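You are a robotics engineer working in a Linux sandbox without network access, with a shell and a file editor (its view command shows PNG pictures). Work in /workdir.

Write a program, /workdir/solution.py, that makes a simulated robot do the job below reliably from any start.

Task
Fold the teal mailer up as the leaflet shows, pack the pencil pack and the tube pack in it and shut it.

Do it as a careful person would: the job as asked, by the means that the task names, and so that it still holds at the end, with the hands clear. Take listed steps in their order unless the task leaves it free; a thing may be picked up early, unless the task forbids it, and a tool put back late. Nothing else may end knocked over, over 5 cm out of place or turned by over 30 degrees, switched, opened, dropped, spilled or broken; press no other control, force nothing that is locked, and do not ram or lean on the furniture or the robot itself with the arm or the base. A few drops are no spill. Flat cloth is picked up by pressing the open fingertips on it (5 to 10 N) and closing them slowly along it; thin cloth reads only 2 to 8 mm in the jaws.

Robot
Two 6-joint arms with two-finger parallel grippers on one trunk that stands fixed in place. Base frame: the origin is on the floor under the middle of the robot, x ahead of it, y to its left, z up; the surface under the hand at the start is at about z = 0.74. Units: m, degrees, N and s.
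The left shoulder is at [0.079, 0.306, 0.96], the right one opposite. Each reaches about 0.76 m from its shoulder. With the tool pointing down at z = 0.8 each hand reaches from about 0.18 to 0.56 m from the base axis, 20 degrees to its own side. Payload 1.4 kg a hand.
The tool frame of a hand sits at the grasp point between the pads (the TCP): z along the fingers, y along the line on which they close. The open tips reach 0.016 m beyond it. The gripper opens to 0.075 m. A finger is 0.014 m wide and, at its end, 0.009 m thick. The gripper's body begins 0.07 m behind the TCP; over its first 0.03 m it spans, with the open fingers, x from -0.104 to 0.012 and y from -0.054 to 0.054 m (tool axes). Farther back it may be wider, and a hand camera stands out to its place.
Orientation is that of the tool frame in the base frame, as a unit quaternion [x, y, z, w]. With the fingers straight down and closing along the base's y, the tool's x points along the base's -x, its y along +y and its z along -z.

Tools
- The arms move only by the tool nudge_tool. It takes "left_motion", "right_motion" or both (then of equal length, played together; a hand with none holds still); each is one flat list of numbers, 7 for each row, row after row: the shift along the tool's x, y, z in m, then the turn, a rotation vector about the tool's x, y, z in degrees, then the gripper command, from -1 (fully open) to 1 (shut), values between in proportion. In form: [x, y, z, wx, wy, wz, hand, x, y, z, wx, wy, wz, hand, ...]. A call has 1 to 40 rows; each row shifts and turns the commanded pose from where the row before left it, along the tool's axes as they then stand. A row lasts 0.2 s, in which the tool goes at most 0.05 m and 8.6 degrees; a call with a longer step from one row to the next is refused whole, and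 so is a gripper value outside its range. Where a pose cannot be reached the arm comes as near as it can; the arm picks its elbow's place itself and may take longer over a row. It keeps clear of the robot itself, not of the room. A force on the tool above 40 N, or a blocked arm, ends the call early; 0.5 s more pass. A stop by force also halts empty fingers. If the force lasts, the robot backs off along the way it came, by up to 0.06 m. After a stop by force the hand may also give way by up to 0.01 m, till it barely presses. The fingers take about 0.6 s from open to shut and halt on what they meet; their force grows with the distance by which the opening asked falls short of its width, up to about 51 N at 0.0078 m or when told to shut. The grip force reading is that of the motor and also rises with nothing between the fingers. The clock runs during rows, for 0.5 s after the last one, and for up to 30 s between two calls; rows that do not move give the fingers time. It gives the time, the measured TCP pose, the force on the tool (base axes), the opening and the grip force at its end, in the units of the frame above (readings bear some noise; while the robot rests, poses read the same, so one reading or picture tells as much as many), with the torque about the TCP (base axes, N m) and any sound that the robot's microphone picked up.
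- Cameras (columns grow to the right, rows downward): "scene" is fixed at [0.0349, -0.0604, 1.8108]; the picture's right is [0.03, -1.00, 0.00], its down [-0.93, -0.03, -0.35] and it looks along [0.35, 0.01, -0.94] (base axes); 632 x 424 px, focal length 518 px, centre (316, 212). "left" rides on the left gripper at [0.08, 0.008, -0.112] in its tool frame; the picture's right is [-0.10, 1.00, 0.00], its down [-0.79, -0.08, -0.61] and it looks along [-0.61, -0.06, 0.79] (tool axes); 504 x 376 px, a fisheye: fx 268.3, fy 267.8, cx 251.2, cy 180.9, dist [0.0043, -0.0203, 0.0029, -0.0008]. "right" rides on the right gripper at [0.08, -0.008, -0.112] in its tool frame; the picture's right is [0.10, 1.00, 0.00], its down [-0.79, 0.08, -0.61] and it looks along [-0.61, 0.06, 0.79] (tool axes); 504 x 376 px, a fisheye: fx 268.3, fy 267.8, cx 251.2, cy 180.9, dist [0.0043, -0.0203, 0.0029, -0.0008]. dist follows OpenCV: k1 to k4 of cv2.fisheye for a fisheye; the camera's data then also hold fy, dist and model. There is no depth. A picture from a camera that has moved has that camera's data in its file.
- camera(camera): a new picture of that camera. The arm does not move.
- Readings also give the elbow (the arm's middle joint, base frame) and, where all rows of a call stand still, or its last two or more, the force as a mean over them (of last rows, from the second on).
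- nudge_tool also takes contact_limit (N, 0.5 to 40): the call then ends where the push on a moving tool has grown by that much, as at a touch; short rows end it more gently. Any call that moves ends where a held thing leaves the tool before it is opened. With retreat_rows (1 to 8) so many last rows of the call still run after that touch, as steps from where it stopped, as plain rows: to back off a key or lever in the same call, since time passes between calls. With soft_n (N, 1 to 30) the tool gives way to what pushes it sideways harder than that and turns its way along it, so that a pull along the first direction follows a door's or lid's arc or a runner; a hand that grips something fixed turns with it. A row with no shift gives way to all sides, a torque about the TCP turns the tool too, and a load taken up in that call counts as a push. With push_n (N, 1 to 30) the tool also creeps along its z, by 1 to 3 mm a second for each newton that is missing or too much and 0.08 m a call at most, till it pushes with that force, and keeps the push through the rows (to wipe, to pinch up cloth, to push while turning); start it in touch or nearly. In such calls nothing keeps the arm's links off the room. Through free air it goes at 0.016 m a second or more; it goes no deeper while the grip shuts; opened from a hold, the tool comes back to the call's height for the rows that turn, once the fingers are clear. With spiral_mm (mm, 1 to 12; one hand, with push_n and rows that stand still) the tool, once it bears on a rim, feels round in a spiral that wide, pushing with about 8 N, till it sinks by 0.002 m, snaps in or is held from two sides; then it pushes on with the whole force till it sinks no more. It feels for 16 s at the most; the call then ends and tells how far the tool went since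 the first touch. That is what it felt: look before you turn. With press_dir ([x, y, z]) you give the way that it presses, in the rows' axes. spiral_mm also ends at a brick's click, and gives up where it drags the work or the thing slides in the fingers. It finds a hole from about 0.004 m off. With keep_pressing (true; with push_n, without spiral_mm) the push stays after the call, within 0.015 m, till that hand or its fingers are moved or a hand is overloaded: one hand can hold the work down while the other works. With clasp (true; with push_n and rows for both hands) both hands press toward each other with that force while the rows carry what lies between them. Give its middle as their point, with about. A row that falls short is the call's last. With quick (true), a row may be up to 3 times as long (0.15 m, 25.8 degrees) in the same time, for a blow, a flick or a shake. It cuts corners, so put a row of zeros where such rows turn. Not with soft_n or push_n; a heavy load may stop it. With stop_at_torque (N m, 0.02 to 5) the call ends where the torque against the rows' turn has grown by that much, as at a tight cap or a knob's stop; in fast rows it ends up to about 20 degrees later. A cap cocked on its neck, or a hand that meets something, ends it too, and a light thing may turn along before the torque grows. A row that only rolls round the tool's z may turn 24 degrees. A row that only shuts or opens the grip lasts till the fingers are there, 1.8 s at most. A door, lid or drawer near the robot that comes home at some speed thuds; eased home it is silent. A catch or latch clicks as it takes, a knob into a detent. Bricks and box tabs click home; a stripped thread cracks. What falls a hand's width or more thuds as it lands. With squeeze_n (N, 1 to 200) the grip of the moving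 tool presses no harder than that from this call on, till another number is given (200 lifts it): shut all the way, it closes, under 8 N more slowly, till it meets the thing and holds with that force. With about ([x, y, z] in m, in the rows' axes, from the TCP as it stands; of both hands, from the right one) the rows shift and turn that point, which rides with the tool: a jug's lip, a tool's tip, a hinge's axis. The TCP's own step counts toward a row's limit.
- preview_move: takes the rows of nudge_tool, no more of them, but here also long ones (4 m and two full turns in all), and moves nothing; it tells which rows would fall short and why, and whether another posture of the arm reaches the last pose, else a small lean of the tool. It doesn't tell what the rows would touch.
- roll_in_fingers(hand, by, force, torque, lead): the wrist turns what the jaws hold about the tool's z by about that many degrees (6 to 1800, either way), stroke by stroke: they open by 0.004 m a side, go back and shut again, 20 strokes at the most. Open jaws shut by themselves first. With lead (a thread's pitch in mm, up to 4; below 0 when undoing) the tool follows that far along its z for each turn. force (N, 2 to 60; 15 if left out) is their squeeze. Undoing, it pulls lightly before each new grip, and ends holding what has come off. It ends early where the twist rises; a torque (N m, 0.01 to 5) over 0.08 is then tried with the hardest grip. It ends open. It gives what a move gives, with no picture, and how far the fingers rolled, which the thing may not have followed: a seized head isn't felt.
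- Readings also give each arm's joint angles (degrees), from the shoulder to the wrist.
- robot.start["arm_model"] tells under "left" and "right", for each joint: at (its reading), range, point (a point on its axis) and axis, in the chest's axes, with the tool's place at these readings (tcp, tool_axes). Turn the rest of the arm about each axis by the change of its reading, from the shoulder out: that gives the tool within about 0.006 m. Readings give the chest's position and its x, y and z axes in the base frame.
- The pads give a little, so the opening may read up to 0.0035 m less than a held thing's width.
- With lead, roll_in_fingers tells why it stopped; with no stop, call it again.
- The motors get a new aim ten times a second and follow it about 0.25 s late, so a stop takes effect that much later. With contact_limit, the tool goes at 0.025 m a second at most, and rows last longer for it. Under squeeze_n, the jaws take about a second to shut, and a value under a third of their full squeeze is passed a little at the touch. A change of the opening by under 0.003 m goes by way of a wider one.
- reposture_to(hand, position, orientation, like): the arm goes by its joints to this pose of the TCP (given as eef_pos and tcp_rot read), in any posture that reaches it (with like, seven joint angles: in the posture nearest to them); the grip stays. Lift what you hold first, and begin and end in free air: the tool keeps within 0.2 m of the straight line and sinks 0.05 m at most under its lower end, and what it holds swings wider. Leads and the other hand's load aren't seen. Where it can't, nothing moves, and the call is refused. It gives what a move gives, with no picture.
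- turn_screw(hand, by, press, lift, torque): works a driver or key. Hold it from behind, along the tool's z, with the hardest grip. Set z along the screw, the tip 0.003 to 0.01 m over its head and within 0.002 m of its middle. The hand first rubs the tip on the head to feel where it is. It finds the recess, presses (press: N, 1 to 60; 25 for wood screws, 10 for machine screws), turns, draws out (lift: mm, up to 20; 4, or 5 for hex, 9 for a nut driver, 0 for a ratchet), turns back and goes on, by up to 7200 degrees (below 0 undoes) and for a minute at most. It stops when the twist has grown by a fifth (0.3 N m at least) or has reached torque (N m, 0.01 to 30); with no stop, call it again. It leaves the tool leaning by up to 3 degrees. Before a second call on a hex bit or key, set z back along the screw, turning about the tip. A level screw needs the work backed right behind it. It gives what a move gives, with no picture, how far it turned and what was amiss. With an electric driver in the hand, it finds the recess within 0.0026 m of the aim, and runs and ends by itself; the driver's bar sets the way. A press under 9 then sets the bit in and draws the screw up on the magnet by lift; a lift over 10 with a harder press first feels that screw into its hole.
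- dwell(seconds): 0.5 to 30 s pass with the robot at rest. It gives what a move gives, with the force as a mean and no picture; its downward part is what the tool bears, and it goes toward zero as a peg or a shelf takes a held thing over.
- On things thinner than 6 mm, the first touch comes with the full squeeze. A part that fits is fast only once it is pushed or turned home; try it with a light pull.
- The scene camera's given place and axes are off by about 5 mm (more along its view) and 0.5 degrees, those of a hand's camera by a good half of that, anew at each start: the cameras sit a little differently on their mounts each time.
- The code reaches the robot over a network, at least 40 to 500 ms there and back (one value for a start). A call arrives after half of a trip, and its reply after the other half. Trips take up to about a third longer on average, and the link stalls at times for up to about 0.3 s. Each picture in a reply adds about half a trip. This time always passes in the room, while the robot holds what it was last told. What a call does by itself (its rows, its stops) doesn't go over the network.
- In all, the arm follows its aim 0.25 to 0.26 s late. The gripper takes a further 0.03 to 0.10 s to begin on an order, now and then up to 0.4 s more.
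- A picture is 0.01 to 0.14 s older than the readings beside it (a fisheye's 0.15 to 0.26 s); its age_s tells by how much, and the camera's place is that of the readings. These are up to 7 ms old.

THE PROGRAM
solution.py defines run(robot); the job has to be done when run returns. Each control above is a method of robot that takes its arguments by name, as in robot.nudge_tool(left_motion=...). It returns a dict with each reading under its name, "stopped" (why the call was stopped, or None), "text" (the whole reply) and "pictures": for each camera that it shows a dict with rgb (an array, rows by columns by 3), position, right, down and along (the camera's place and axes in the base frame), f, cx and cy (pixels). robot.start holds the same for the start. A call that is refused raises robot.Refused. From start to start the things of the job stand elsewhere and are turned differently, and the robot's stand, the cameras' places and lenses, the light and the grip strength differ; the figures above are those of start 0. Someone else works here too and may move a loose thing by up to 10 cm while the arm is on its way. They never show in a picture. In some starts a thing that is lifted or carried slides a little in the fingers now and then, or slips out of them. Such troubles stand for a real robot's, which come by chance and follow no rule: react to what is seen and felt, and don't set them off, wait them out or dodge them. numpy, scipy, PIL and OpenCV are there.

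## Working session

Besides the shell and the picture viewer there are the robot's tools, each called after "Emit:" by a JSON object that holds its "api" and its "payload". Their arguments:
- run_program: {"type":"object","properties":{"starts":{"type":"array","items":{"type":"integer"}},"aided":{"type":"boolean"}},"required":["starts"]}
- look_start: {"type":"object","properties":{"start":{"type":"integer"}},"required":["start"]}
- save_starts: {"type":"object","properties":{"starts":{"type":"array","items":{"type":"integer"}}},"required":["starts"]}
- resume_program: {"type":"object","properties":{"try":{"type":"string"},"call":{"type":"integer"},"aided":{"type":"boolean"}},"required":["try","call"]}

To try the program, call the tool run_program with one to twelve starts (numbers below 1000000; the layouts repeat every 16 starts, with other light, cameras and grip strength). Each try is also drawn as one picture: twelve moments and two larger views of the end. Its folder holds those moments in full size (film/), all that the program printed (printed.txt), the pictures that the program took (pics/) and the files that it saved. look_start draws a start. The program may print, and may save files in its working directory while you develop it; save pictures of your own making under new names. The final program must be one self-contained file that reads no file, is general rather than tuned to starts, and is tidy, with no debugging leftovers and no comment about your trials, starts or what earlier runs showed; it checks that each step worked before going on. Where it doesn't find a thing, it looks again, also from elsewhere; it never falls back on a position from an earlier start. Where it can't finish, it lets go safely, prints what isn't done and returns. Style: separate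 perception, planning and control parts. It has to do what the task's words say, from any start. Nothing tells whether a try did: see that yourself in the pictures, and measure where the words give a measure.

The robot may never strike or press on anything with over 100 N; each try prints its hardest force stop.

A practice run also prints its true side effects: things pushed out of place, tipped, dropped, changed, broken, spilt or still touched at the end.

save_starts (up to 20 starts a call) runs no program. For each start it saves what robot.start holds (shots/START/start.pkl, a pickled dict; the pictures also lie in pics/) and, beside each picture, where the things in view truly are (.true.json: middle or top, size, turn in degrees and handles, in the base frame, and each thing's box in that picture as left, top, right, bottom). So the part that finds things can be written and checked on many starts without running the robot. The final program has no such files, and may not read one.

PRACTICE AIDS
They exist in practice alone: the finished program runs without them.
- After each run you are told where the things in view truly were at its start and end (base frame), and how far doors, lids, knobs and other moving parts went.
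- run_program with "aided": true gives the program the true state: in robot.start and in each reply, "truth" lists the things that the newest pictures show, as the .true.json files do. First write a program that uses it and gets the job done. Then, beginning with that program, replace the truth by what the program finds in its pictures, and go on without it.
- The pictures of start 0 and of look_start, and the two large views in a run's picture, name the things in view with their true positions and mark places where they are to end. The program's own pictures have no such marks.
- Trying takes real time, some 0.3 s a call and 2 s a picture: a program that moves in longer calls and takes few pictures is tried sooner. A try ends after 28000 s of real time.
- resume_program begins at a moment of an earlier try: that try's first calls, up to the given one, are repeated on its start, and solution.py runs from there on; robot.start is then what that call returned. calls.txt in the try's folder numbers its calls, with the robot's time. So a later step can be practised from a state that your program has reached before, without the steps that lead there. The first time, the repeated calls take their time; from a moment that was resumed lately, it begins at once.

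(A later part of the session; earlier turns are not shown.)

View /workdir/tmp/ends_092.png

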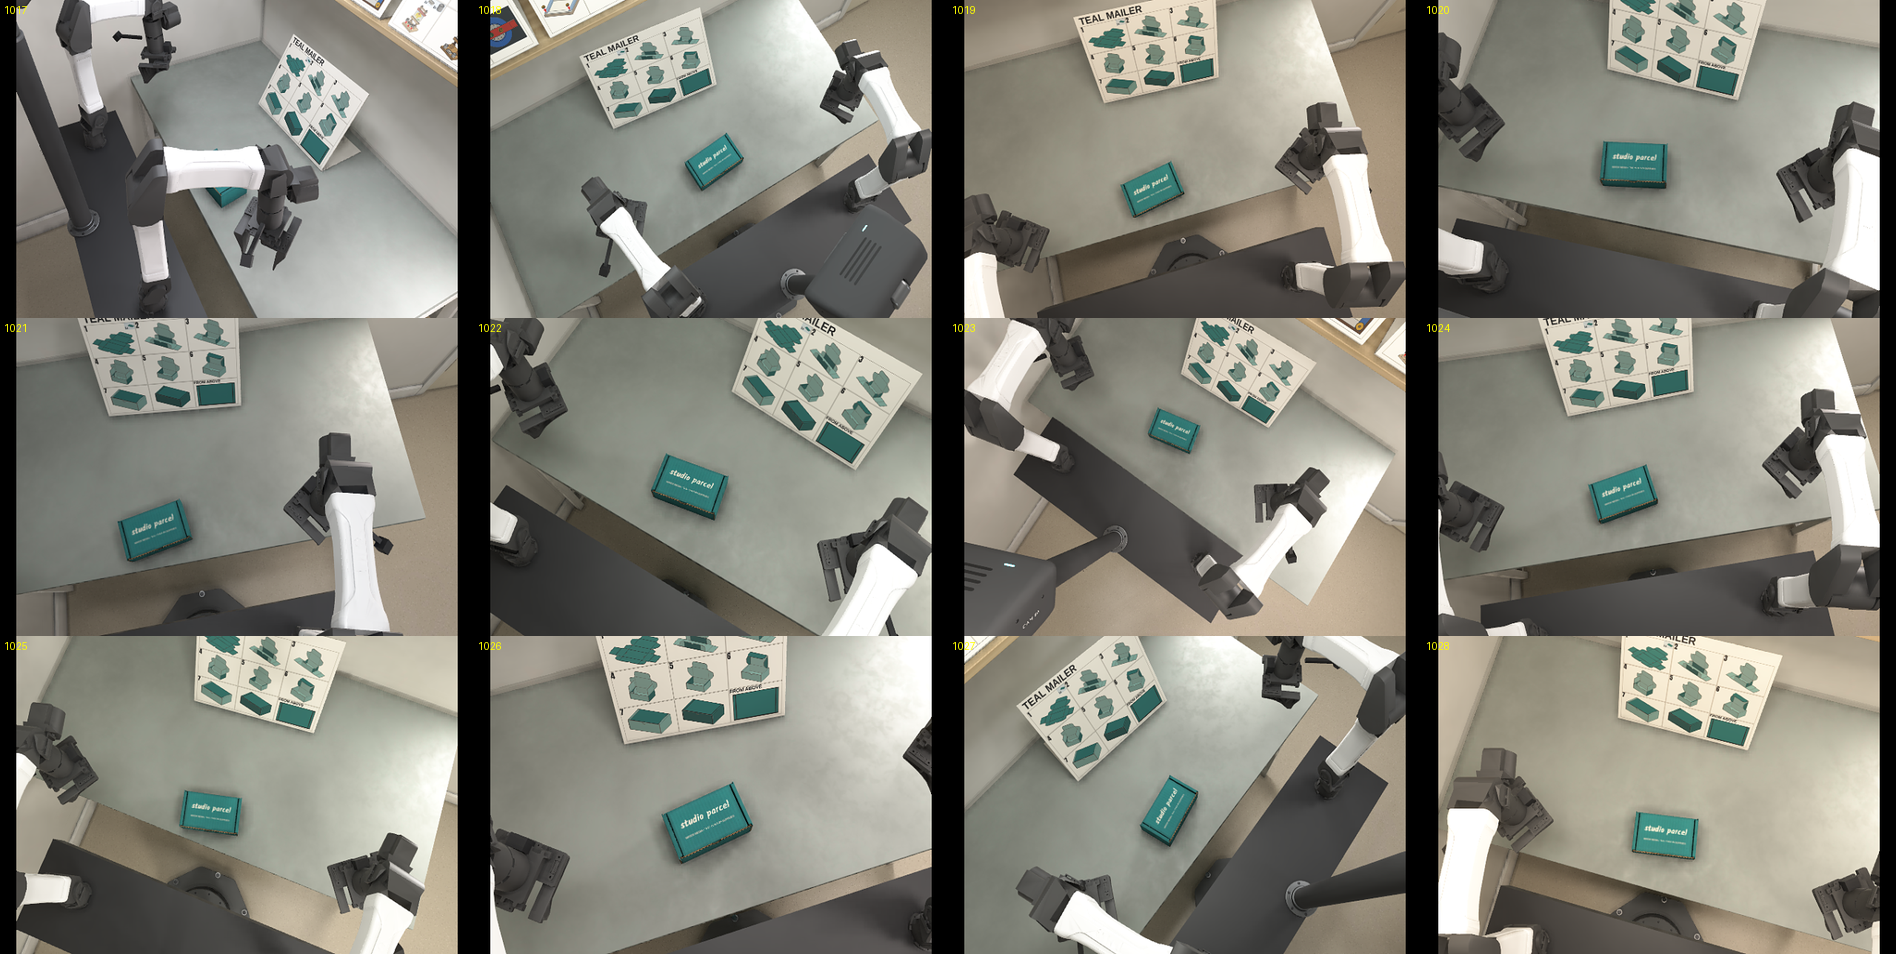

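Emit:
{"api": "run_program", "payload": {"starts": [1029,1030,1031,1032,1033,1036,1039,1045,1046,1047,1048,1050], "aided": false}}

```text
start 1029: the program ran to its end; ended at 775 s after 293 calls; force stops 0; side effects: none; picture: runs/093_start1029/film.png
truly, at the start (base frame, m): teal mailer middle [0.521, -0.236, 0.742], turned 157.0 degrees; pencil pack middle [0.375, 0.171, 0.748], turned 87.0 degrees; teal mailer inside top [0.519, -0.239, 0.743], turned 157.0 degrees; tube pack middle [0.605, -0.475, 0.748], turned 69.0 degrees; teal mailer right inner wall middle [0.354, -0.164, 0.742], turned to 0.0 degrees (shut 90.0, open 0.0); teal mailer right wall top middle [0.383, -0.177, 0.742], turned to 0.0 degrees (shut 90.0, open 0.0); teal mailer right front ear middle [0.453, -0.121, 0.742], turned to -0.0 degrees (shut 90.0, open 0.0); teal mailer right outer wall middle [0.413, -0.19, 0.742], turned to -0.0 degrees (shut 90.0, open 0.0); teal mailer tuck flap middle [0.428, -0.451, 0.742], turned to 0.0 degrees (shut 90.0, open 0.0); teal mailer right back ear middle [0.391, -0.266, 0.742], turned to -0.0 degrees (shut 90.0, open 0.0); teal mailer right lid wing middle [0.368, -0.344, 0.742], turned to -0.0 degrees (shut 90.0, open 0.0); teal mailer front wall middle [0.552, -0.162, 0.742], turned to 0.0 degrees (shut 90.0, open 0.0); teal mailer lid middle [0.458, -0.382, 0.742], turned to -0.1 degrees (shut 90.0, open 0.0); teal mailer back wall middle [0.489, -0.31, 0.742], turned to -0.0 degrees (shut 90.0, open 0.0); teal mailer left lid wing middle [0.548, -0.421, 0.742], turned to -0.0 degrees (shut 90.0, open 0.0)
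truly, at the end (base frame, m): teal mailer middle [0.39, 0.039, 0.741], turned -81.0 degrees; pencil pack middle [0.391, 0.032, 0.751], turned 99.0 degrees; teal mailer inside top [0.394, 0.039, 0.743], turned -81.0 degrees; tube pack middle [0.388, 0.037, 0.768], turned -81.0 degrees; teal mailer left wall top middle [0.376, 0.123, 0.799], turned to 93.4 degrees (shut 90.0, open 0.0); teal mailer left outer wall middle [0.376, 0.126, 0.771], turned to 89.5 degrees (shut 90.0, open 0.0); teal mailer left lid wing middle [0.379, 0.11, 0.777], turned to 103.3 degrees (shut 90.0, open 0.0); teal mailer right wall top middle [0.403, -0.046, 0.799], turned to 93.6 degrees (shut 90.0, open 0.0); teal mailer lid middle [0.39, 0.039, 0.798], turned to 90.6 degrees (shut 90.0, open 0.0); teal mailer right outer wall middle [0.404, -0.049, 0.771], turned to 89.5 degrees (shut 90.0, open 0.0); teal mailer tuck flap middle [0.341, 0.031, 0.771], turned to 89.0 degrees (shut 90.0, open 0.0); teal mailer front wall middle [0.338, 0.03, 0.77], turned to 89.1 degrees (shut 90.0, open 0.0); teal mailer right inner wall middle [0.403, -0.042, 0.771], turned to 85.6 degrees (shut 90.0, open 0.0); teal mailer back wall middle [0.44, 0.047, 0.771], turned to 91.3 degrees (shut 90.0, open 0.0)
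truly, parts that move: teal mailer right inner wall turns from 90 (shut) to 0 (open) degrees: 0 at the start, 0 to 109.4 on the way, 85.6 at the end; teal mailer right wall top turns from 90 (shut) to 0 (open) degrees: 0 at the start, 0 to 99.3 on the way, 93.6 at the end; teal mailer right front ear turns from 90 (shut) to 0 (open) degrees: -0 at the start, -11.1 to 172 on the way, 89.4 at the end; teal mailer right outer wall turns from 90 (shut) to 0 (open) degrees: -0 at the start, -2 to 90.4 on the way, 89.5 at the end; teal mailer tuck flap turns from 90 (shut) to 0 (open) degrees: 0 at the start, -0.3 to 124.2 on the way, 89 at the end; teal mailer right back ear turns from 90 (shut) to 0 (open) degrees: -0 at the start, -78.8 to 169.3 on the way, 89.5 at the end; teal mailer right lid wing turns from 90 (shut) to 0 (open) degrees: -0 at the start, -0.1 to 172 on the way, 96.1 at the end; teal mailer front wall turns from 90 (shut) to 0 (open) degrees: 0 at the start, 0 to 143.4 on the way, 89.1 at the end

start 1030: the program ran to its end; ended at 846 s after 316 calls; force stops 0; side effects: none; picture: runs/093_start1030/film.png
truly, at the start (base frame, m): teal mailer middle [0.419, -0.023, 0.742], turned -88.0 degrees; pencil pack middle [0.596, 0.212, 0.748], turned -102.0 degrees; teal mailer inside top [0.423, -0.023, 0.743], turned -88.0 degrees; tube pack middle [0.58, -0.294, 0.748], turned -120.0 degrees; teal mailer left inner wall middle [0.414, 0.158, 0.742], turned to 0.0 degrees (shut 90.0, open 0.0); teal mailer right inner wall middle [0.424, -0.204, 0.742], turned to 0.0 degrees (shut 90.0, open 0.0); teal mailer left wall top middle [0.415, 0.127, 0.742], turned to 0.0 degrees (shut 90.0, open 0.0)
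truly, at the end (base frame, m): teal mailer middle [0.392, 0.036, 0.741], turned -84.0 degrees; pencil pack middle [0.391, 0.031, 0.751], turned -84.0 degrees; teal mailer inside top [0.396, 0.037, 0.743], turned -84.0 degrees; tube pack middle [0.394, 0.029, 0.768], turned -85.0 degrees; teal mailer left wall top middle [0.384, 0.121, 0.799], turned to 93.2 degrees (shut 90.0, open 0.0); teal mailer left outer wall middle [0.384, 0.125, 0.771], turned to 89.5 degrees (shut 90.0, open 0.0); teal mailer left inner wall middle [0.384, 0.117, 0.771], turned to 86.0 degrees (shut 90.0, open 0.0); teal mailer left lid wing middle [0.386, 0.108, 0.778], turned to 103.3 degrees (shut 90.0, open 0.0); teal mailer lid middle [0.392, 0.036, 0.798], turned to 89.9 degrees (shut 90.0, open 0.0); teal mailer right wall top middle [0.401, -0.048, 0.8], turned to 85.1 degrees (shut 90.0, open 0.0); teal mailer tuck flap middle [0.343, 0.032, 0.772], turned to 89.7 degrees (shut 90.0, open 0.0); teal mailer front wall middle [0.341, 0.031, 0.77], turned to 89.1 degrees (shut 90.0, open 0.0); teal mailer right outer wall middle [0.401, -0.052, 0.771], turned to 89.5 degrees (shut 90.0, open 0.0); teal mailer right inner wall middle [0.4, -0.045, 0.772], turned to 94.2 degrees (shut 90.0, open 0.0); teal mailer back wall middle [0.443, 0.041, 0.771], turned to 91.3 degrees (shut 90.0, open 0.0)
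truly, parts that move: teal mailer left inner wall turns from 90 (shut) to 0 (open) degrees: 0 at the start, 0 to 101.2 on the way, 86 at the end; teal mailer right inner wall turns from 90 (shut) to 0 (open) degrees: 0 at the start, 0 to 103 on the way, 94.2 at the end; teal mailer left wall top turns from 90 (shut) to 0 (open) degrees: 0 at the start, 0 to 99.4 on the way, 93.2 at the end; teal mailer right front ear turns from 90 (shut) to 0 (open) degrees: -0 at the start, -12.9 to 171.7 on the way, 89.4 at the end; teal mailer right wall top turns from 90 (shut) to 0 (open) degrees: 0 at the start, 0 to 98.6 on the way, 85.1 at the end; teal mailer right outer wall turns from 90 (shut) to 0 (open) degrees: -0 at the start, -0.1 to 90.5 on the way, 89.5 at the end; teal mailer left front ear turns from 90 (shut) to 0 (open) degrees: -0 at the start, -13.4 to 170.5 on the way, 89.4 at the end; teal mailer left outer wall turns from 90 (shut) to 0 (open) degrees: -0 at the start, -0 to 90.5 on the way, 89.5 at the end

start 1031: the program ran to its end; ended at 905 s after 304 calls; force stops 0; side effects: none; picture: runs/093_start1031/film.png
truly, at the start (base frame, m): teal mailer middle [0.317, 0.065, 0.741], turned -131.0 degrees; pencil pack middle [0.396, 0.304, 0.748], turned 31.0 degrees; teal mailer inside top [0.32, 0.063, 0.743], turned -131.0 degrees; tube pack middle [0.466, -0.244, 0.748], turned 23.0 degrees; teal mailer left front ear middle [0.329, 0.198, 0.741], turned to -0.0 degrees (shut 90.0, open 0.0); teal mailer left wall top middle [0.416, 0.178, 0.741], turned to -0.0 degrees (shut 90.0, open 0.0); teal mailer left inner wall middle [0.437, 0.202, 0.741], turned to -0.0 degrees (shut 90.0, open 0.0); teal mailer left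 outer wall middle [0.395, 0.154, 0.741], turned to -0.0 degrees (shut 90.0, open 0.0); teal mailer front wall middle [0.257, 0.118, 0.741], turned to 0.0 degrees (shut 90.0, open 0.0); teal mailer left back ear middle [0.448, 0.094, 0.741], turned to 0.0 degrees (shut 90.0, open 0.0); teal mailer back wall middle [0.378, 0.012, 0.741], turned to -0.0 degrees (shut 90.0, open 0.0); teal mailer right front ear middle [0.187, 0.037, 0.741], turned to -0.0 degrees (shut 90.0, open 0.0); teal mailer left lid wing middle [0.502, 0.034, 0.741], turned to 0.0 degrees (shut 90.0, open 0.0); teal mailer right outer wall middle [0.24, -0.023, 0.741], turned to -0.0 degrees (shut 90.0, open 0.0); teal mailer lid middle [0.437, -0.04, 0.741], turned to -0.0 degrees (shut 90.0, open 0.0); teal mailer right back ear middle [0.306, -0.067, 0.741], turned to 0.0 degrees (shut 90.0, open 0.0)
truly, at the end (base frame, m): teal mailer middle [0.364, 0.048, 0.741], turned -80.0 degrees; pencil pack middle [0.366, 0.046, 0.751], turned -79.0 degrees; teal mailer inside top [0.368, 0.049, 0.743], turned -80.0 degrees; tube pack middle [0.366, 0.041, 0.768], turned 101.0 degrees; teal mailer left wall top middle [0.349, 0.132, 0.799], turned to 94.9 degrees (shut 90.0, open 0.0); teal mailer left outer wall middle [0.348, 0.135, 0.771], turned to 89.5 degrees (shut 90.0, open 0.0); teal mailer left inner wall middle [0.349, 0.128, 0.771], turned to 84.4 degrees (shut 90.0, open 0.0); teal mailer left lid wing middle [0.352, 0.119, 0.777], turned to 103.3 degrees (shut 90.0, open 0.0); teal mailer lid middle [0.364, 0.048, 0.798], turned to 90.6 degrees (shut 90.0, open 0.0); teal mailer right wall top middle [0.379, -0.036, 0.8], turned to 88.2 degrees (shut 90.0, open 0.0); teal mailer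 right outer wall middle [0.38, -0.039, 0.771], turned to 89.5 degrees (shut 90.0, open 0.0); teal mailer tuck flap middle [0.316, 0.039, 0.771], turned to 89.0 degrees (shut 90.0, open 0.0); teal mailer front wall middle [0.313, 0.039, 0.77], turned to 89.1 degrees (shut 90.0, open 0.0); teal mailer back wall middle [0.414, 0.057, 0.771], turned to 91.3 degrees (shut 90.0, open 0.0); teal mailer right inner wall middle [0.379, -0.032, 0.772], turned to 91.0 degrees (shut 90.0, open 0.0)
truly, parts that move: teal mailer left front ear turns from 90 (shut) to 0 (open) degrees: -0 at the start, -10.6 to 172 on the way, 89.4 at the end; teal mailer left wall top turns from 90 (shut) to 0 (open) degrees: -0 at the start, -0.1 to 98.9 on the way, 94.9 at the end; teal mailer left inner wall turns from 90 (shut) to 0 (open) degrees: -0 at the start, -0 to 102.6 on the way, 84.4 at the end; teal mailer left outer wall turns from 90 (shut) to 0 (open) degrees: -0 at the start, -0 to 90.5 on the way, 89.5 at the end; teal mailer front wall turns from 90 (shut) to 0 (open) degrees: 0 at the start, 0 to 143 on the way, 89.1 at the end; teal mailer left back ear turns from 90 (shut) to 0 (open) degrees: 0 at the start, -78.8 to 171.8 on the way, 89.5 at the end; teal mailer back wall turns from 90 (shut) to 0 (open) degrees: -0 at the start, -0.1 to 163.4 on the way, 91.3 at the end; teal mailer right front ear turns from 90 (shut) to 0 (open) degrees: -0 at the start, -10.6 to 166.3 on the way, 89.4 at the end

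start 1032: the program ran to its end; ended at 1019 s after 366 calls; force stops 0; side effects: none; picture: runs/093_start1032/film.png
truly, at the start (base frame, m): teal mailer middle [0.302, -0.113, 0.741], turned -81.0 degrees; pencil pack middle [0.283, 0.226, 0.748], turned -61.0 degrees; teal mailer inside top [0.306, -0.112, 0.743], turned -81.0 degrees; tube pack middle [0.562, -0.282, 0.748], turned -2.0 degrees; teal mailer left wall top middle [0.278, 0.035, 0.741], turned to -0.0 degrees (shut 90.0, open 0.0); teal mailer left inner wall middle [0.273, 0.066, 0.741], turned to -0.0 degrees (shut 90.0, open 0.0); teal mailer left outer wall middle [0.284, 0.003, 0.741], turned to -0.0 degrees (shut 90.0, open 0.0); teal mailer left front ear middle [0.207, -0.019, 0.741], turned to -0.0 degrees (shut 90.0, open 0.0); teal mailer left back ear middle [0.363, 0.006, 0.741], turned to 0.0 degrees (shut 90.0, open 0.0); teal mailer left lid wing middle [0.444, 0.009, 0.741], turned to 0.0 degrees (shut 90.0, open 0.0); teal mailer front wall middle [0.223, -0.126, 0.741], turned to 0.0 degrees (shut 90.0, open 0.0); teal mailer back wall middle [0.382, -0.1, 0.741], turned to -0.0 degrees (shut 90.0, open 0.0); teal mailer lid middle [0.46, -0.088, 0.741], turned to -0.0 degrees (shut 90.0, open 0.0); teal mailer right outer wall middle [0.321, -0.229, 0.741], turned to -0.0 degrees (shut 90.0, open 0.0); teal mailer right front ear middle [0.241, -0.231, 0.741], turned to -0.0 degrees (shut 90.0, open 0.0); teal mailer right back ear middle [0.397, -0.206, 0.741], turned to 0.0 degrees (shut 90.0, open 0.0)
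truly, at the end (base frame, m): teal mailer middle [0.404, 0.041, 0.741], turned -82.0 degrees; pencil pack middle [0.402, 0.041, 0.751], turned -81.0 degrees; teal mailer inside top [0.408, 0.041, 0.743], turned -82.0 degrees; tube pack middle [0.404, 0.034, 0.768], turned 100.0 degrees; teal mailer left wall top middle [0.392, 0.125, 0.8], turned to 81.5 degrees (shut 90.0, open 0.0); teal mailer left outer wall middle [0.391, 0.128, 0.771], turned to 89.6 degrees (shut 90.0, open 0.0); teal mailer left inner wall middle [0.392, 0.121, 0.772], turned to 97.7 degrees (shut 90.0, open 0.0); teal mailer left lid wing middle [0.394, 0.112, 0.777], turned to 103.3 degrees (shut 90.0, open 0.0); teal mailer right wall top middle [0.416, -0.044, 0.8], turned to 81.1 degrees (shut 90.0, open 0.0); teal mailer lid middle [0.404, 0.041, 0.798], turned to 90.6 degrees (shut 90.0, open 0.0); teal mailer tuck flap middle [0.355, 0.034, 0.771], turned to 89.0 degrees (shut 90.0, open 0.0); teal mailer right outer wall middle [0.416, -0.047, 0.771], turned to 89.6 degrees (shut 90.0, open 0.0); teal mailer front wall middle [0.352, 0.033, 0.77], turned to 89.1 degrees (shut 90.0, open 0.0); teal mailer right inner wall middle [0.415, -0.04, 0.772], turned to 98.1 degrees (shut 90.0, open 0.0); teal mailer right lid wing middle [0.415, -0.033, 0.777], turned to 96.8 degrees (shut 90.0, open 0.0); teal mailer back wall middle [0.454, 0.048, 0.771], turned to 91.3 degrees (shut 90.0, open 0.0)
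truly, parts that move: teal mailer left wall top turns from 90 (shut) to 0 (open) degrees: -0 at the start, -0 to 99 on the way, 81.5 at the end; teal mailer left inner wall turns from 90 (shut) to 0 (open) degrees: -0 at the start, -0 to 109.2 on the way, 97.7 at the end; teal mailer left outer wall turns from 90 (shut) to 0 (open) degrees: -0 at the start, -0 to 90.5 on the way, 89.6 at the end; teal mailer left front ear turns from 90 (shut) to 0 (open) degrees: -0 at the start, -10.2 to 170.8 on the way, 89.5 at the end; teal mailer left back ear turns from 90 (shut) to 0 (open) degrees: 0 at the start, -78.8 to 172 on the way, 89.5 at the end; teal mailer left lid wing turns from 90 (shut) to 0 (open) degrees: 0 at the start, 0 to 172 on the way, 103.3 at the end; teal mailer front wall turns from 90 (shut) to 0 (open) degrees: 0 at the start, 0 to 142.6 on the way, 89.1 at the end; teal mailer back wall turns from 90 (shut) to 0 (open) degrees: -0 at the start, -0.1 to 163.4 on the way, 91.3 at the end

start 1033: the program ran to its end; ended at 1020 s after 340 calls; force stops 0; side effects: none; picture: runs/093_start1033/film.png
truly, at the start (base frame, m): teal mailer middle [0.497, 0.101, 0.741], turned -133.0 degrees; pencil pack middle [0.546, 0.373, 0.748], turned 124.0 degrees; teal mailer inside top [0.5, 0.098, 0.743], turned -133.0 degrees; tube pack middle [0.508, -0.16, 0.748], turned -11.0 degrees
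truly, at the end (base frame, m): teal mailer middle [0.403, 0.05, 0.741], turned -74.0 degrees; pencil pack middle [0.407, 0.049, 0.751], turned 105.0 degrees; teal mailer inside top [0.407, 0.051, 0.743], turned -74.0 degrees; tube pack middle [0.407, 0.046, 0.768], turned 106.0 degrees; teal mailer left wall top middle [0.381, 0.132, 0.799], turned to 93.2 degrees (shut 90.0, open 0.0); teal mailer left outer wall middle [0.38, 0.135, 0.771], turned to 89.5 degrees (shut 90.0, open 0.0); teal mailer left inner wall middle [0.382, 0.128, 0.771], turned to 86.1 degrees (shut 90.0, open 0.0); teal mailer left lid wing middle [0.385, 0.119, 0.778], turned to 103.3 degrees (shut 90.0, open 0.0); teal mailer lid middle [0.404, 0.05, 0.798], turned to 90.0 degrees (shut 90.0, open 0.0); teal mailer right wall top middle [0.426, -0.032, 0.799], turned to 92.0 degrees (shut 90.0, open 0.0); teal mailer tuck flap middle [0.356, 0.037, 0.772], turned to 89.6 degrees (shut 90.0, open 0.0); teal mailer front wall middle [0.353, 0.036, 0.77], turned to 89.1 degrees (shut 90.0, open 0.0); teal mailer back wall middle [0.452, 0.063, 0.771], turned to 91.3 degrees (shut 90.0, open 0.0); teal mailer right outer wall middle [0.427, -0.036, 0.771], turned to 89.5 degrees (shut 90.0, open 0.0); teal mailer right inner wall middle [0.425, -0.029, 0.771], turned to 87.3 degrees (shut 90.0, open 0.0)
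truly, parts that move: teal mailer front wall turns from 90 (shut) to 0 (open) degrees: 0 at the start, -1 to 141.5 on the way, 89.1 at the end; teal mailer right front ear turns from 90 (shut) to 0 (open) degrees: -0 at the start, -6.4 to 171 on the way, 89.4 at the end; teal mailer left front ear turns from 90 (shut) to 0 (open) degrees: -0 at the start, -7.5 to 171.3 on the way, 89.4 at the end; teal mailer right inner wall turns from 90 (shut) to 0 (open) degrees: -0 at the start, -0 to 98.4 on the way, 87.3 at the end; teal mailer right wall top turns from 90 (shut) to 0 (open) degrees: -0 at the start, -0 to 99.4 on the way, 92 at the end; teal mailer right outer wall turns from 90 (shut) to 0 (open) degrees: -0 at the start, -1 to 90.5 on the way, 89.5 at the end; teal mailer left outer wall turns from 90 (shut) to 0 (open) degrees: -0 at the start, -0 to 90.4 on the way, 89.5 at the end; teal mailer right back ear turns from 90 (shut) to 0 (open) degrees: 0 at the start, -78.8 to 171.7 on the way, 89.5 at the end
Setback while trying to put the pencil pack in: the pencil pack is not in the jaws

start 1036: the program ran to its end; ended at 898 s after 324 calls; force stops 0; side effects: none; picture: runs/093_start1036/film.png
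truly, at the start (base frame, m): teal mailer middle [0.364, -0.069, 0.741], turned -70.0 degrees; pencil pack middle [0.457, 0.299, 0.748], turned 68.0 degrees; teal mailer inside top [0.367, -0.068, 0.743], turned -70.0 degrees; tube pack middle [0.619, -0.341, 0.748], turned -15.0 degrees; teal mailer left wall top middle [0.313, 0.072, 0.741], turned to -0.0 degrees (shut 90.0, open 0.0); teal mailer left inner wall middle [0.302, 0.101, 0.741], turned to -0.0 degrees (shut 90.0, open 0.0); teal mailer left outer wall middle [0.324, 0.041, 0.741], turned to -0.0 degrees (shut 90.0, open 0.0); teal mailer left back ear middle [0.401, 0.059, 0.741], turned to 0.0 degrees (shut 90.0, open 0.0); teal mailer left front ear middle [0.253, 0.005, 0.741], turned to -0.0 degrees (shut 90.0, open 0.0); teal mailer left lid wing middle [0.48, 0.078, 0.741], turned to 0.0 degrees (shut 90.0, open 0.0); teal mailer back wall middle [0.44, -0.042, 0.741], turned to -0.0 degrees (shut 90.0, open 0.0); teal mailer front wall middle [0.288, -0.097, 0.741], turned to 0.0 degrees (shut 90.0, open 0.0); teal mailer lid middle [0.514, -0.015, 0.741], turned to -0.0 degrees (shut 90.0, open 0.0); teal mailer tuck flap middle [0.584, 0.011, 0.741], turned to -0.0 degrees (shut 90.0, open 0.0); teal mailer right back ear middle [0.475, -0.143, 0.741], turned to 0.0 degrees (shut 90.0, open 0.0); teal mailer right outer wall middle [0.404, -0.18, 0.741], turned to -0.0 degrees (shut 90.0, open 0.0)
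truly, at the end (base frame, m): teal mailer middle [0.391, 0.038, 0.741], turned -82.0 degrees; pencil pack middle [0.392, 0.036, 0.751], turned -82.0 degrees; teal mailer inside top [0.395, 0.039, 0.743], turned -82.0 degrees; tube pack middle [0.388, 0.028, 0.768], turned 97.0 degrees; teal mailer left wall top middle [0.379, 0.123, 0.8], turned to 82.4 degrees (shut 90.0, open 0.0); teal mailer left outer wall middle [0.379, 0.126, 0.771], turned to 89.6 degrees (shut 90.0, open 0.0); teal mailer left inner wall middle [0.38, 0.119, 0.772], turned to 96.9 degrees (shut 90.0, open 0.0); teal mailer left lid wing middle [0.382, 0.11, 0.777], turned to 103.3 degrees (shut 90.0, open 0.0); teal mailer right wall top middle [0.403, -0.046, 0.8], turned to 81.3 degrees (shut 90.0, open 0.0); teal mailer right outer wall middle [0.404, -0.049, 0.771], turned to 89.6 degrees (shut 90.0, open 0.0); teal mailer right inner wall middle [0.403, -0.042, 0.772], turned to 97.9 degrees (shut 90.0, open 0.0); teal mailer lid middle [0.391, 0.038, 0.797], turned to 91.0 degrees (shut 90.0, open 0.0); teal mailer front wall middle [0.34, 0.031, 0.77], turned to 89.1 degrees (shut 90.0, open 0.0); teal mailer tuck flap middle [0.343, 0.031, 0.77], turned to 88.5 degrees (shut 90.0, open 0.0); teal mailer back wall middle [0.442, 0.045, 0.771], turned to 91.3 degrees (shut 90.0, open 0.0)
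truly, parts that move: teal mailer left wall top turns from 90 (shut) to 0 (open) degrees: -0 at the start, -0.1 to 98.4 on the way, 82.4 at the end; teal mailer left inner wall turns from 90 (shut) to 0 (open) degrees: -0 at the start, -0.1 to 108.8 on the way, 96.9 at the end; teal mailer left outer wall turns from 90 (shut) to 0 (open) degrees: -0 at the start, -0 to 90.5 on the way, 89.6 at the end; teal mailer left back ear turns from 90 (shut) to 0 (open) degrees: 0 at the start, -77.9 to 171.2 on the way, 89.5 at the end; teal mailer left front ear turns from 90 (shut) to 0 (open) degrees: -0 at the start, -11 to 172 on the way, 89.4 at the end; teal mailer left lid wing turns from 90 (shut) to 0 (open) degrees: 0 at the start, 0 to 172 on the way, 103.3 at the end; teal mailer back wall turns from 90 (shut) to 0 (open) degrees: -0 at the start, -0.1 to 163 on the way, 91.3 at the end; teal mailer front wall turns from 90 (shut) to 0 (open) degrees: 0 at the start, 0 to 143.3 on the way, 89.1 at the end

start 1039: the program ran to its end; ended at 871 s after 327 calls; force stops 0; side effects: none; picture: runs/093_start1039/film.png
truly, at the start (base frame, m): teal mailer middle [0.437, -0.029, 0.741], turned 108.0 degrees; pencil pack middle [0.243, 0.261, 0.748], turned 123.0 degrees; teal mailer inside top [0.433, -0.03, 0.743], turned 108.0 degrees; tube pack middle [0.362, -0.258, 0.748], turned 140.0 degrees; teal mailer left lid wing middle [0.315, -0.171, 0.741], turned to 0.0 degrees (shut 90.0, open 0.0); teal mailer lid middle [0.285, -0.078, 0.741], turned to -0.0 degrees (shut 90.0, open 0.0); teal mailer right back ear middle [0.328, 0.049, 0.741], turned to 0.0 degrees (shut 90.0, open 0.0); teal mailer right inner wall middle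 [0.381, 0.144, 0.741], turned to -0.0 degrees (shut 90.0, open 0.0); teal mailer right wall top middle [0.39, 0.114, 0.741], turned to -0.0 degrees (shut 90.0, open 0.0); teal mailer back wall middle [0.36, -0.054, 0.741], turned to -0.0 degrees (shut 90.0, open 0.0); teal mailer left back ear middle [0.395, -0.155, 0.741], turned to 0.0 degrees (shut 90.0, open 0.0); teal mailer right outer wall middle [0.4, 0.083, 0.741], turned to -0.0 degrees (shut 90.0, open 0.0); teal mailer tuck flap middle [0.214, -0.101, 0.741], turned to -0.0 degrees (shut 90.0, open 0.0); teal mailer right lid wing middle [0.255, 0.015, 0.741], turned to 0.0 degrees (shut 90.0, open 0.0); teal mailer left outer wall middle [0.473, -0.14, 0.741], turned to -0.0 degrees (shut 90.0, open 0.0); teal mailer right front ear middle [0.479, 0.098, 0.741], turned to -0.0 degrees (shut 90.0, open 0.0)
truly, at the end (base frame, m): teal mailer middle [0.406, 0.047, 0.741], turned -79.0 degrees; pencil pack middle [0.406, 0.052, 0.751], turned 101.0 degrees; teal mailer inside top [0.41, 0.048, 0.743], turned -79.0 degrees; tube pack middle [0.408, 0.043, 0.768], turned -79.0 degrees; teal mailer left wall top middle [0.39, 0.131, 0.8], turned to 83.7 degrees (shut 90.0, open 0.0); teal mailer left outer wall middle [0.389, 0.134, 0.771], turned to 89.5 degrees (shut 90.0, open 0.0); teal mailer left lid wing middle [0.393, 0.118, 0.777], turned to 103.3 degrees (shut 90.0, open 0.0); teal mailer lid middle [0.406, 0.047, 0.798], turned to 90.5 degrees (shut 90.0, open 0.0); teal mailer right wall top middle [0.421, -0.037, 0.799], turned to 92.6 degrees (shut 90.0, open 0.0); teal mailer tuck flap middle [0.358, 0.038, 0.771], turned to 89.1 degrees (shut 90.0, open 0.0); teal mailer front wall middle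 [0.355, 0.037, 0.77], turned to 89.1 degrees (shut 90.0, open 0.0); teal mailer right outer wall middle [0.422, -0.04, 0.771], turned to 89.5 degrees (shut 90.0, open 0.0); teal mailer right inner wall middle [0.421, -0.033, 0.771], turned to 86.6 degrees (shut 90.0, open 0.0); teal mailer back wall middle [0.456, 0.056, 0.771], turned to 91.3 degrees (shut 90.0, open 0.0)
truly, parts that move: teal mailer left lid wing turns from 90 (shut) to 0 (open) degrees: 0 at the start, 0 to 172 on the way, 103.3 at the end; teal mailer lid turns from 90 (shut) to 0 (open) degrees: -0 at the start, -77.7 to 90.5 on the way, 90.5 at the end; teal mailer right back ear turns from 90 (shut) to 0 (open) degrees: 0 at the start, -78.7 to 172 on the way, 89.5 at the end; teal mailer right inner wall turns from 90 (shut) to 0 (open) degrees: -0 at the start, -0.1 to 102 on the way, 86.6 at the end; teal mailer right wall top turns from 90 (shut) to 0 (open) degrees: -0 at the start, -0.1 to 98.3 on the way, 92.6 at the end; teal mailer back wall turns from 90 (shut) to 0 (open) degrees: -0 at the start, -0.2 to 163.2 on the way, 91.3 at the end; teal mailer left back ear turns from 90 (shut) to 0 (open) degrees: 0 at the start, -78.7 to 170.8 on the way, 89.5 at the end; teal mailer right outer wall turns from 90 (shut) to 0 (open) degrees: -0 at the start, -0 to 90.5 on the way, 89.5 at the end

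start 1045: the program ran to its end; ended at 921 s after 320 calls; force stops 0; side effects: none; picture: runs/093_start1045/film.png
truly, at the start (base frame, m): teal mailer middle [0.521, -0.236, 0.742], turned 157.0 degrees; pencil pack middle [0.375, 0.171, 0.748], turned 87.0 degrees; teal mailer inside top [0.519, -0.239, 0.743], turned 157.0 degrees; tube pack middle [0.605, -0.475, 0.748], turned 69.0 degrees; teal mailer right inner wall middle [0.354, -0.164, 0.742], turned to 0.0 degrees (shut 90.0, open 0.0); teal mailer right wall top middle [0.383, -0.177, 0.742], turned to 0.0 degrees (shut 90.0, open 0.0); teal mailer right front ear middle [0.453, -0.121, 0.742], turned to -0.0 degrees (shut 90.0, open 0.0); teal mailer right outer wall middle [0.413, -0.19, 0.742], turned to -0.0 degrees (shut 90.0, open 0.0); teal mailer tuck flap middle [0.428, -0.451, 0.742], turned to 0.0 degrees (shut 90.0, open 0.0); teal mailer right back ear middle [0.391, -0.266, 0.742], turned to -0.0 degrees (shut 90.0, open 0.0); teal mailer right lid wing middle [0.368, -0.344, 0.742], turned to -0.0 degrees (shut 90.0, open 0.0); teal mailer front wall middle [0.552, -0.162, 0.742], turned to 0.0 degrees (shut 90.0, open 0.0); teal mailer lid middle [0.458, -0.382, 0.742], turned to -0.1 degrees (shut 90.0, open 0.0); teal mailer back wall middle [0.489, -0.31, 0.742], turned to -0.0 degrees (shut 90.0, open 0.0); teal mailer left lid wing middle [0.548, -0.421, 0.742], turned to -0.0 degrees (shut 90.0, open 0.0)
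truly, at the end (base frame, m): teal mailer middle [0.386, 0.031, 0.741], turned -81.0 degrees; pencil pack middle [0.384, 0.023, 0.751], turned 99.0 degrees; teal mailer inside top [0.39, 0.031, 0.743], turned -81.0 degrees; tube pack middle [0.385, 0.023, 0.768], turned -81.0 degrees; teal mailer left wall top middle [0.373, 0.115, 0.8], turned to 83.3 degrees (shut 90.0, open 0.0); teal mailer left outer wall middle [0.372, 0.118, 0.771], turned to 89.6 degrees (shut 90.0, open 0.0); teal mailer left inner wall middle [0.373, 0.111, 0.772], turned to 96.0 degrees (shut 90.0, open 0.0); teal mailer left lid wing middle [0.376, 0.102, 0.777], turned to 103.3 degrees (shut 90.0, open 0.0); teal mailer right wall top middle [0.399, -0.054, 0.8], turned to 84.7 degrees (shut 90.0, open 0.0); teal mailer right outer wall middle [0.4, -0.057, 0.771], turned to 89.5 degrees (shut 90.0, open 0.0); teal mailer lid middle [0.386, 0.031, 0.797], turned to 91.2 degrees (shut 90.0, open 0.0); teal mailer right inner wall middle [0.399, -0.05, 0.772], turned to 94.6 degrees (shut 90.0, open 0.0); teal mailer front wall middle [0.335, 0.022, 0.77], turned to 89.1 degrees (shut 90.0, open 0.0); teal mailer tuck flap middle [0.338, 0.023, 0.77], turned to 88.4 degrees (shut 90.0, open 0.0); teal mailer back wall middle [0.436, 0.039, 0.771], turned to 91.3 degrees (shut 90.0, open 0.0)
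truly, parts that move: teal mailer right inner wall turns from 90 (shut) to 0 (open) degrees: 0 at the start, 0 to 98.8 on the way, 94.6 at the end; teal mailer right wall top turns from 90 (shut) to 0 (open) degrees: 0 at the start, 0 to 99.3 on the way, 84.7 at the end; teal mailer right front ear turns from 90 (shut) to 0 (open) degrees: -0 at the start, -11.1 to 171.6 on the way, 89.4 at the end; teal mailer right outer wall turns from 90 (shut) to 0 (open) degrees: -0 at the start, -2 to 90.5 on the way, 89.5 at the end; teal mailer tuck flap turns from 90 (shut) to 0 (open) degrees: 0 at the start, -0.2 to 124.1 on the way, 88.4 at the end; teal mailer right back ear turns from 90 (shut) to 0 (open) degrees: -0 at the start, -78.8 to 170.3 on the way, 89.5 at the end; teal mailer right lid wing turns from 90 (shut) to 0 (open) degrees: -0 at the start, -0.2 to 172 on the way, 96.8 at the end; teal mailer front wall turns from 90 (shut) to 0 (open) degrees: 0 at the start, 0 to 143.6 on the way, 89.1 at the end

start 1046: the program ran to its end; ended at 930 s after 340 calls; force stops 1, the hardest at 40 N; side effects: none; picture: runs/093_start1046/film.png
truly, at the start (base frame, m): teal mailer middle [0.419, -0.023, 0.742], turned -88.0 degrees; pencil pack middle [0.596, 0.212, 0.748], turned -102.0 degrees; teal mailer inside top [0.423, -0.023, 0.743], turned -88.0 degrees; tube pack middle [0.58, -0.294, 0.748], turned -120.0 degrees; teal mailer left inner wall middle [0.414, 0.158, 0.742], turned to 0.0 degrees (shut 90.0, open 0.0); teal mailer left wall top middle [0.415, 0.127, 0.742], turned to 0.0 degrees (shut 90.0, open 0.0); teal mailer right inner wall middle [0.424, -0.204, 0.742], turned to 0.0 degrees (shut 90.0, open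 0.0); teal mailer left front ear middle [0.337, 0.082, 0.742], turned to -0.0 degrees (shut 90.0, open 0.0); teal mailer left outer wall middle [0.415, 0.095, 0.742], turned to -0.0 degrees (shut 90.0, open 0.0); teal mailer right wall top middle [0.423, -0.173, 0.742], turned to 0.0 degrees (shut 90.0, open 0.0); teal mailer right front ear middle [0.343, -0.132, 0.742], turned to -0.0 degrees (shut 90.0, open 0.0)
truly, at the end (base frame, m): teal mailer middle [0.396, 0.02, 0.741], turned -87.0 degrees; pencil pack middle [0.395, 0.019, 0.751], turned -86.0 degrees; teal mailer inside top [0.4, 0.021, 0.743], turned -87.0 degrees; tube pack middle [0.398, 0.012, 0.768], turned -87.0 degrees; teal mailer left wall top middle [0.391, 0.105, 0.8], turned to 86.1 degrees (shut 90.0, open 0.0); teal mailer left outer wall middle [0.391, 0.109, 0.771], turned to 89.5 degrees (shut 90.0, open 0.0); teal mailer left inner wall middle [0.391, 0.102, 0.772], turned to 93.1 degrees (shut 90.0, open 0.0); teal mailer left lid wing middle [0.393, 0.092, 0.777], turned to 103.3 degrees (shut 90.0, open 0.0); teal mailer right wall top middle [0.4, -0.065, 0.8], turned to 90.1 degrees (shut 90.0, open 0.0); teal mailer right outer wall middle [0.401, -0.068, 0.771], turned to 89.5 degrees (shut 90.0, open 0.0); teal mailer right inner wall middle [0.4, -0.061, 0.771], turned to 89.2 degrees (shut 90.0, open 0.0); teal mailer right lid wing middle [0.401, -0.054, 0.776], turned to 95.6 degrees (shut 90.0, open 0.0); teal mailer lid middle [0.396, 0.02, 0.797], turned to 91.0 degrees (shut 90.0, open 0.0); teal mailer front wall middle [0.344, 0.018, 0.77], turned to 89.1 degrees (shut 90.0, open 0.0); teal mailer tuck flap middle [0.347, 0.018, 0.77], turned to 88.5 degrees (shut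 90.0, open 0.0); teal mailer back wall middle [0.446, 0.023, 0.771], turned to 91.3 degrees (shut 90.0, open 0.0)
truly, parts that move: teal mailer left inner wall turns from 90 (shut) to 0 (open) degrees: 0 at the start, -0.1 to 108.4 on the way, 93.1 at the end; teal mailer left wall top turns from 90 (shut) to 0 (open) degrees: 0 at the start, -0.2 to 98.6 on the way, 86.1 at the end; teal mailer right inner wall turns from 90 (shut) to 0 (open) degrees: 0 at the start, -0.1 to 103.8 on the way, 89.2 at the end; teal mailer left front ear turns from 90 (shut) to 0 (open) degrees: -0 at the start, -6.9 to 170.9 on the way, 89.4 at the end; teal mailer left outer wall turns from 90 (shut) to 0 (open) degrees: -0 at the start, -0 to 90.5 on the way, 89.5 at the end; teal mailer right wall top turns from 90 (shut) to 0 (open) degrees: 0 at the start, -0.1 to 98.8 on the way, 90.1 at the end; teal mailer right front ear turns from 90 (shut) to 0 (open) degrees: -0 at the start, -7.9 to 172 on the way, 89.4 at the end; teal mailer right outer wall turns from 90 (shut) to 0 (open) degrees: -0 at the start, -0.2 to 90.5 on the way, 89.5 at the end

start 1047: the program ran to its end; ended at 844 s after 309 calls; force stops 0; side effects: none; picture: runs/093_start1047/film.png
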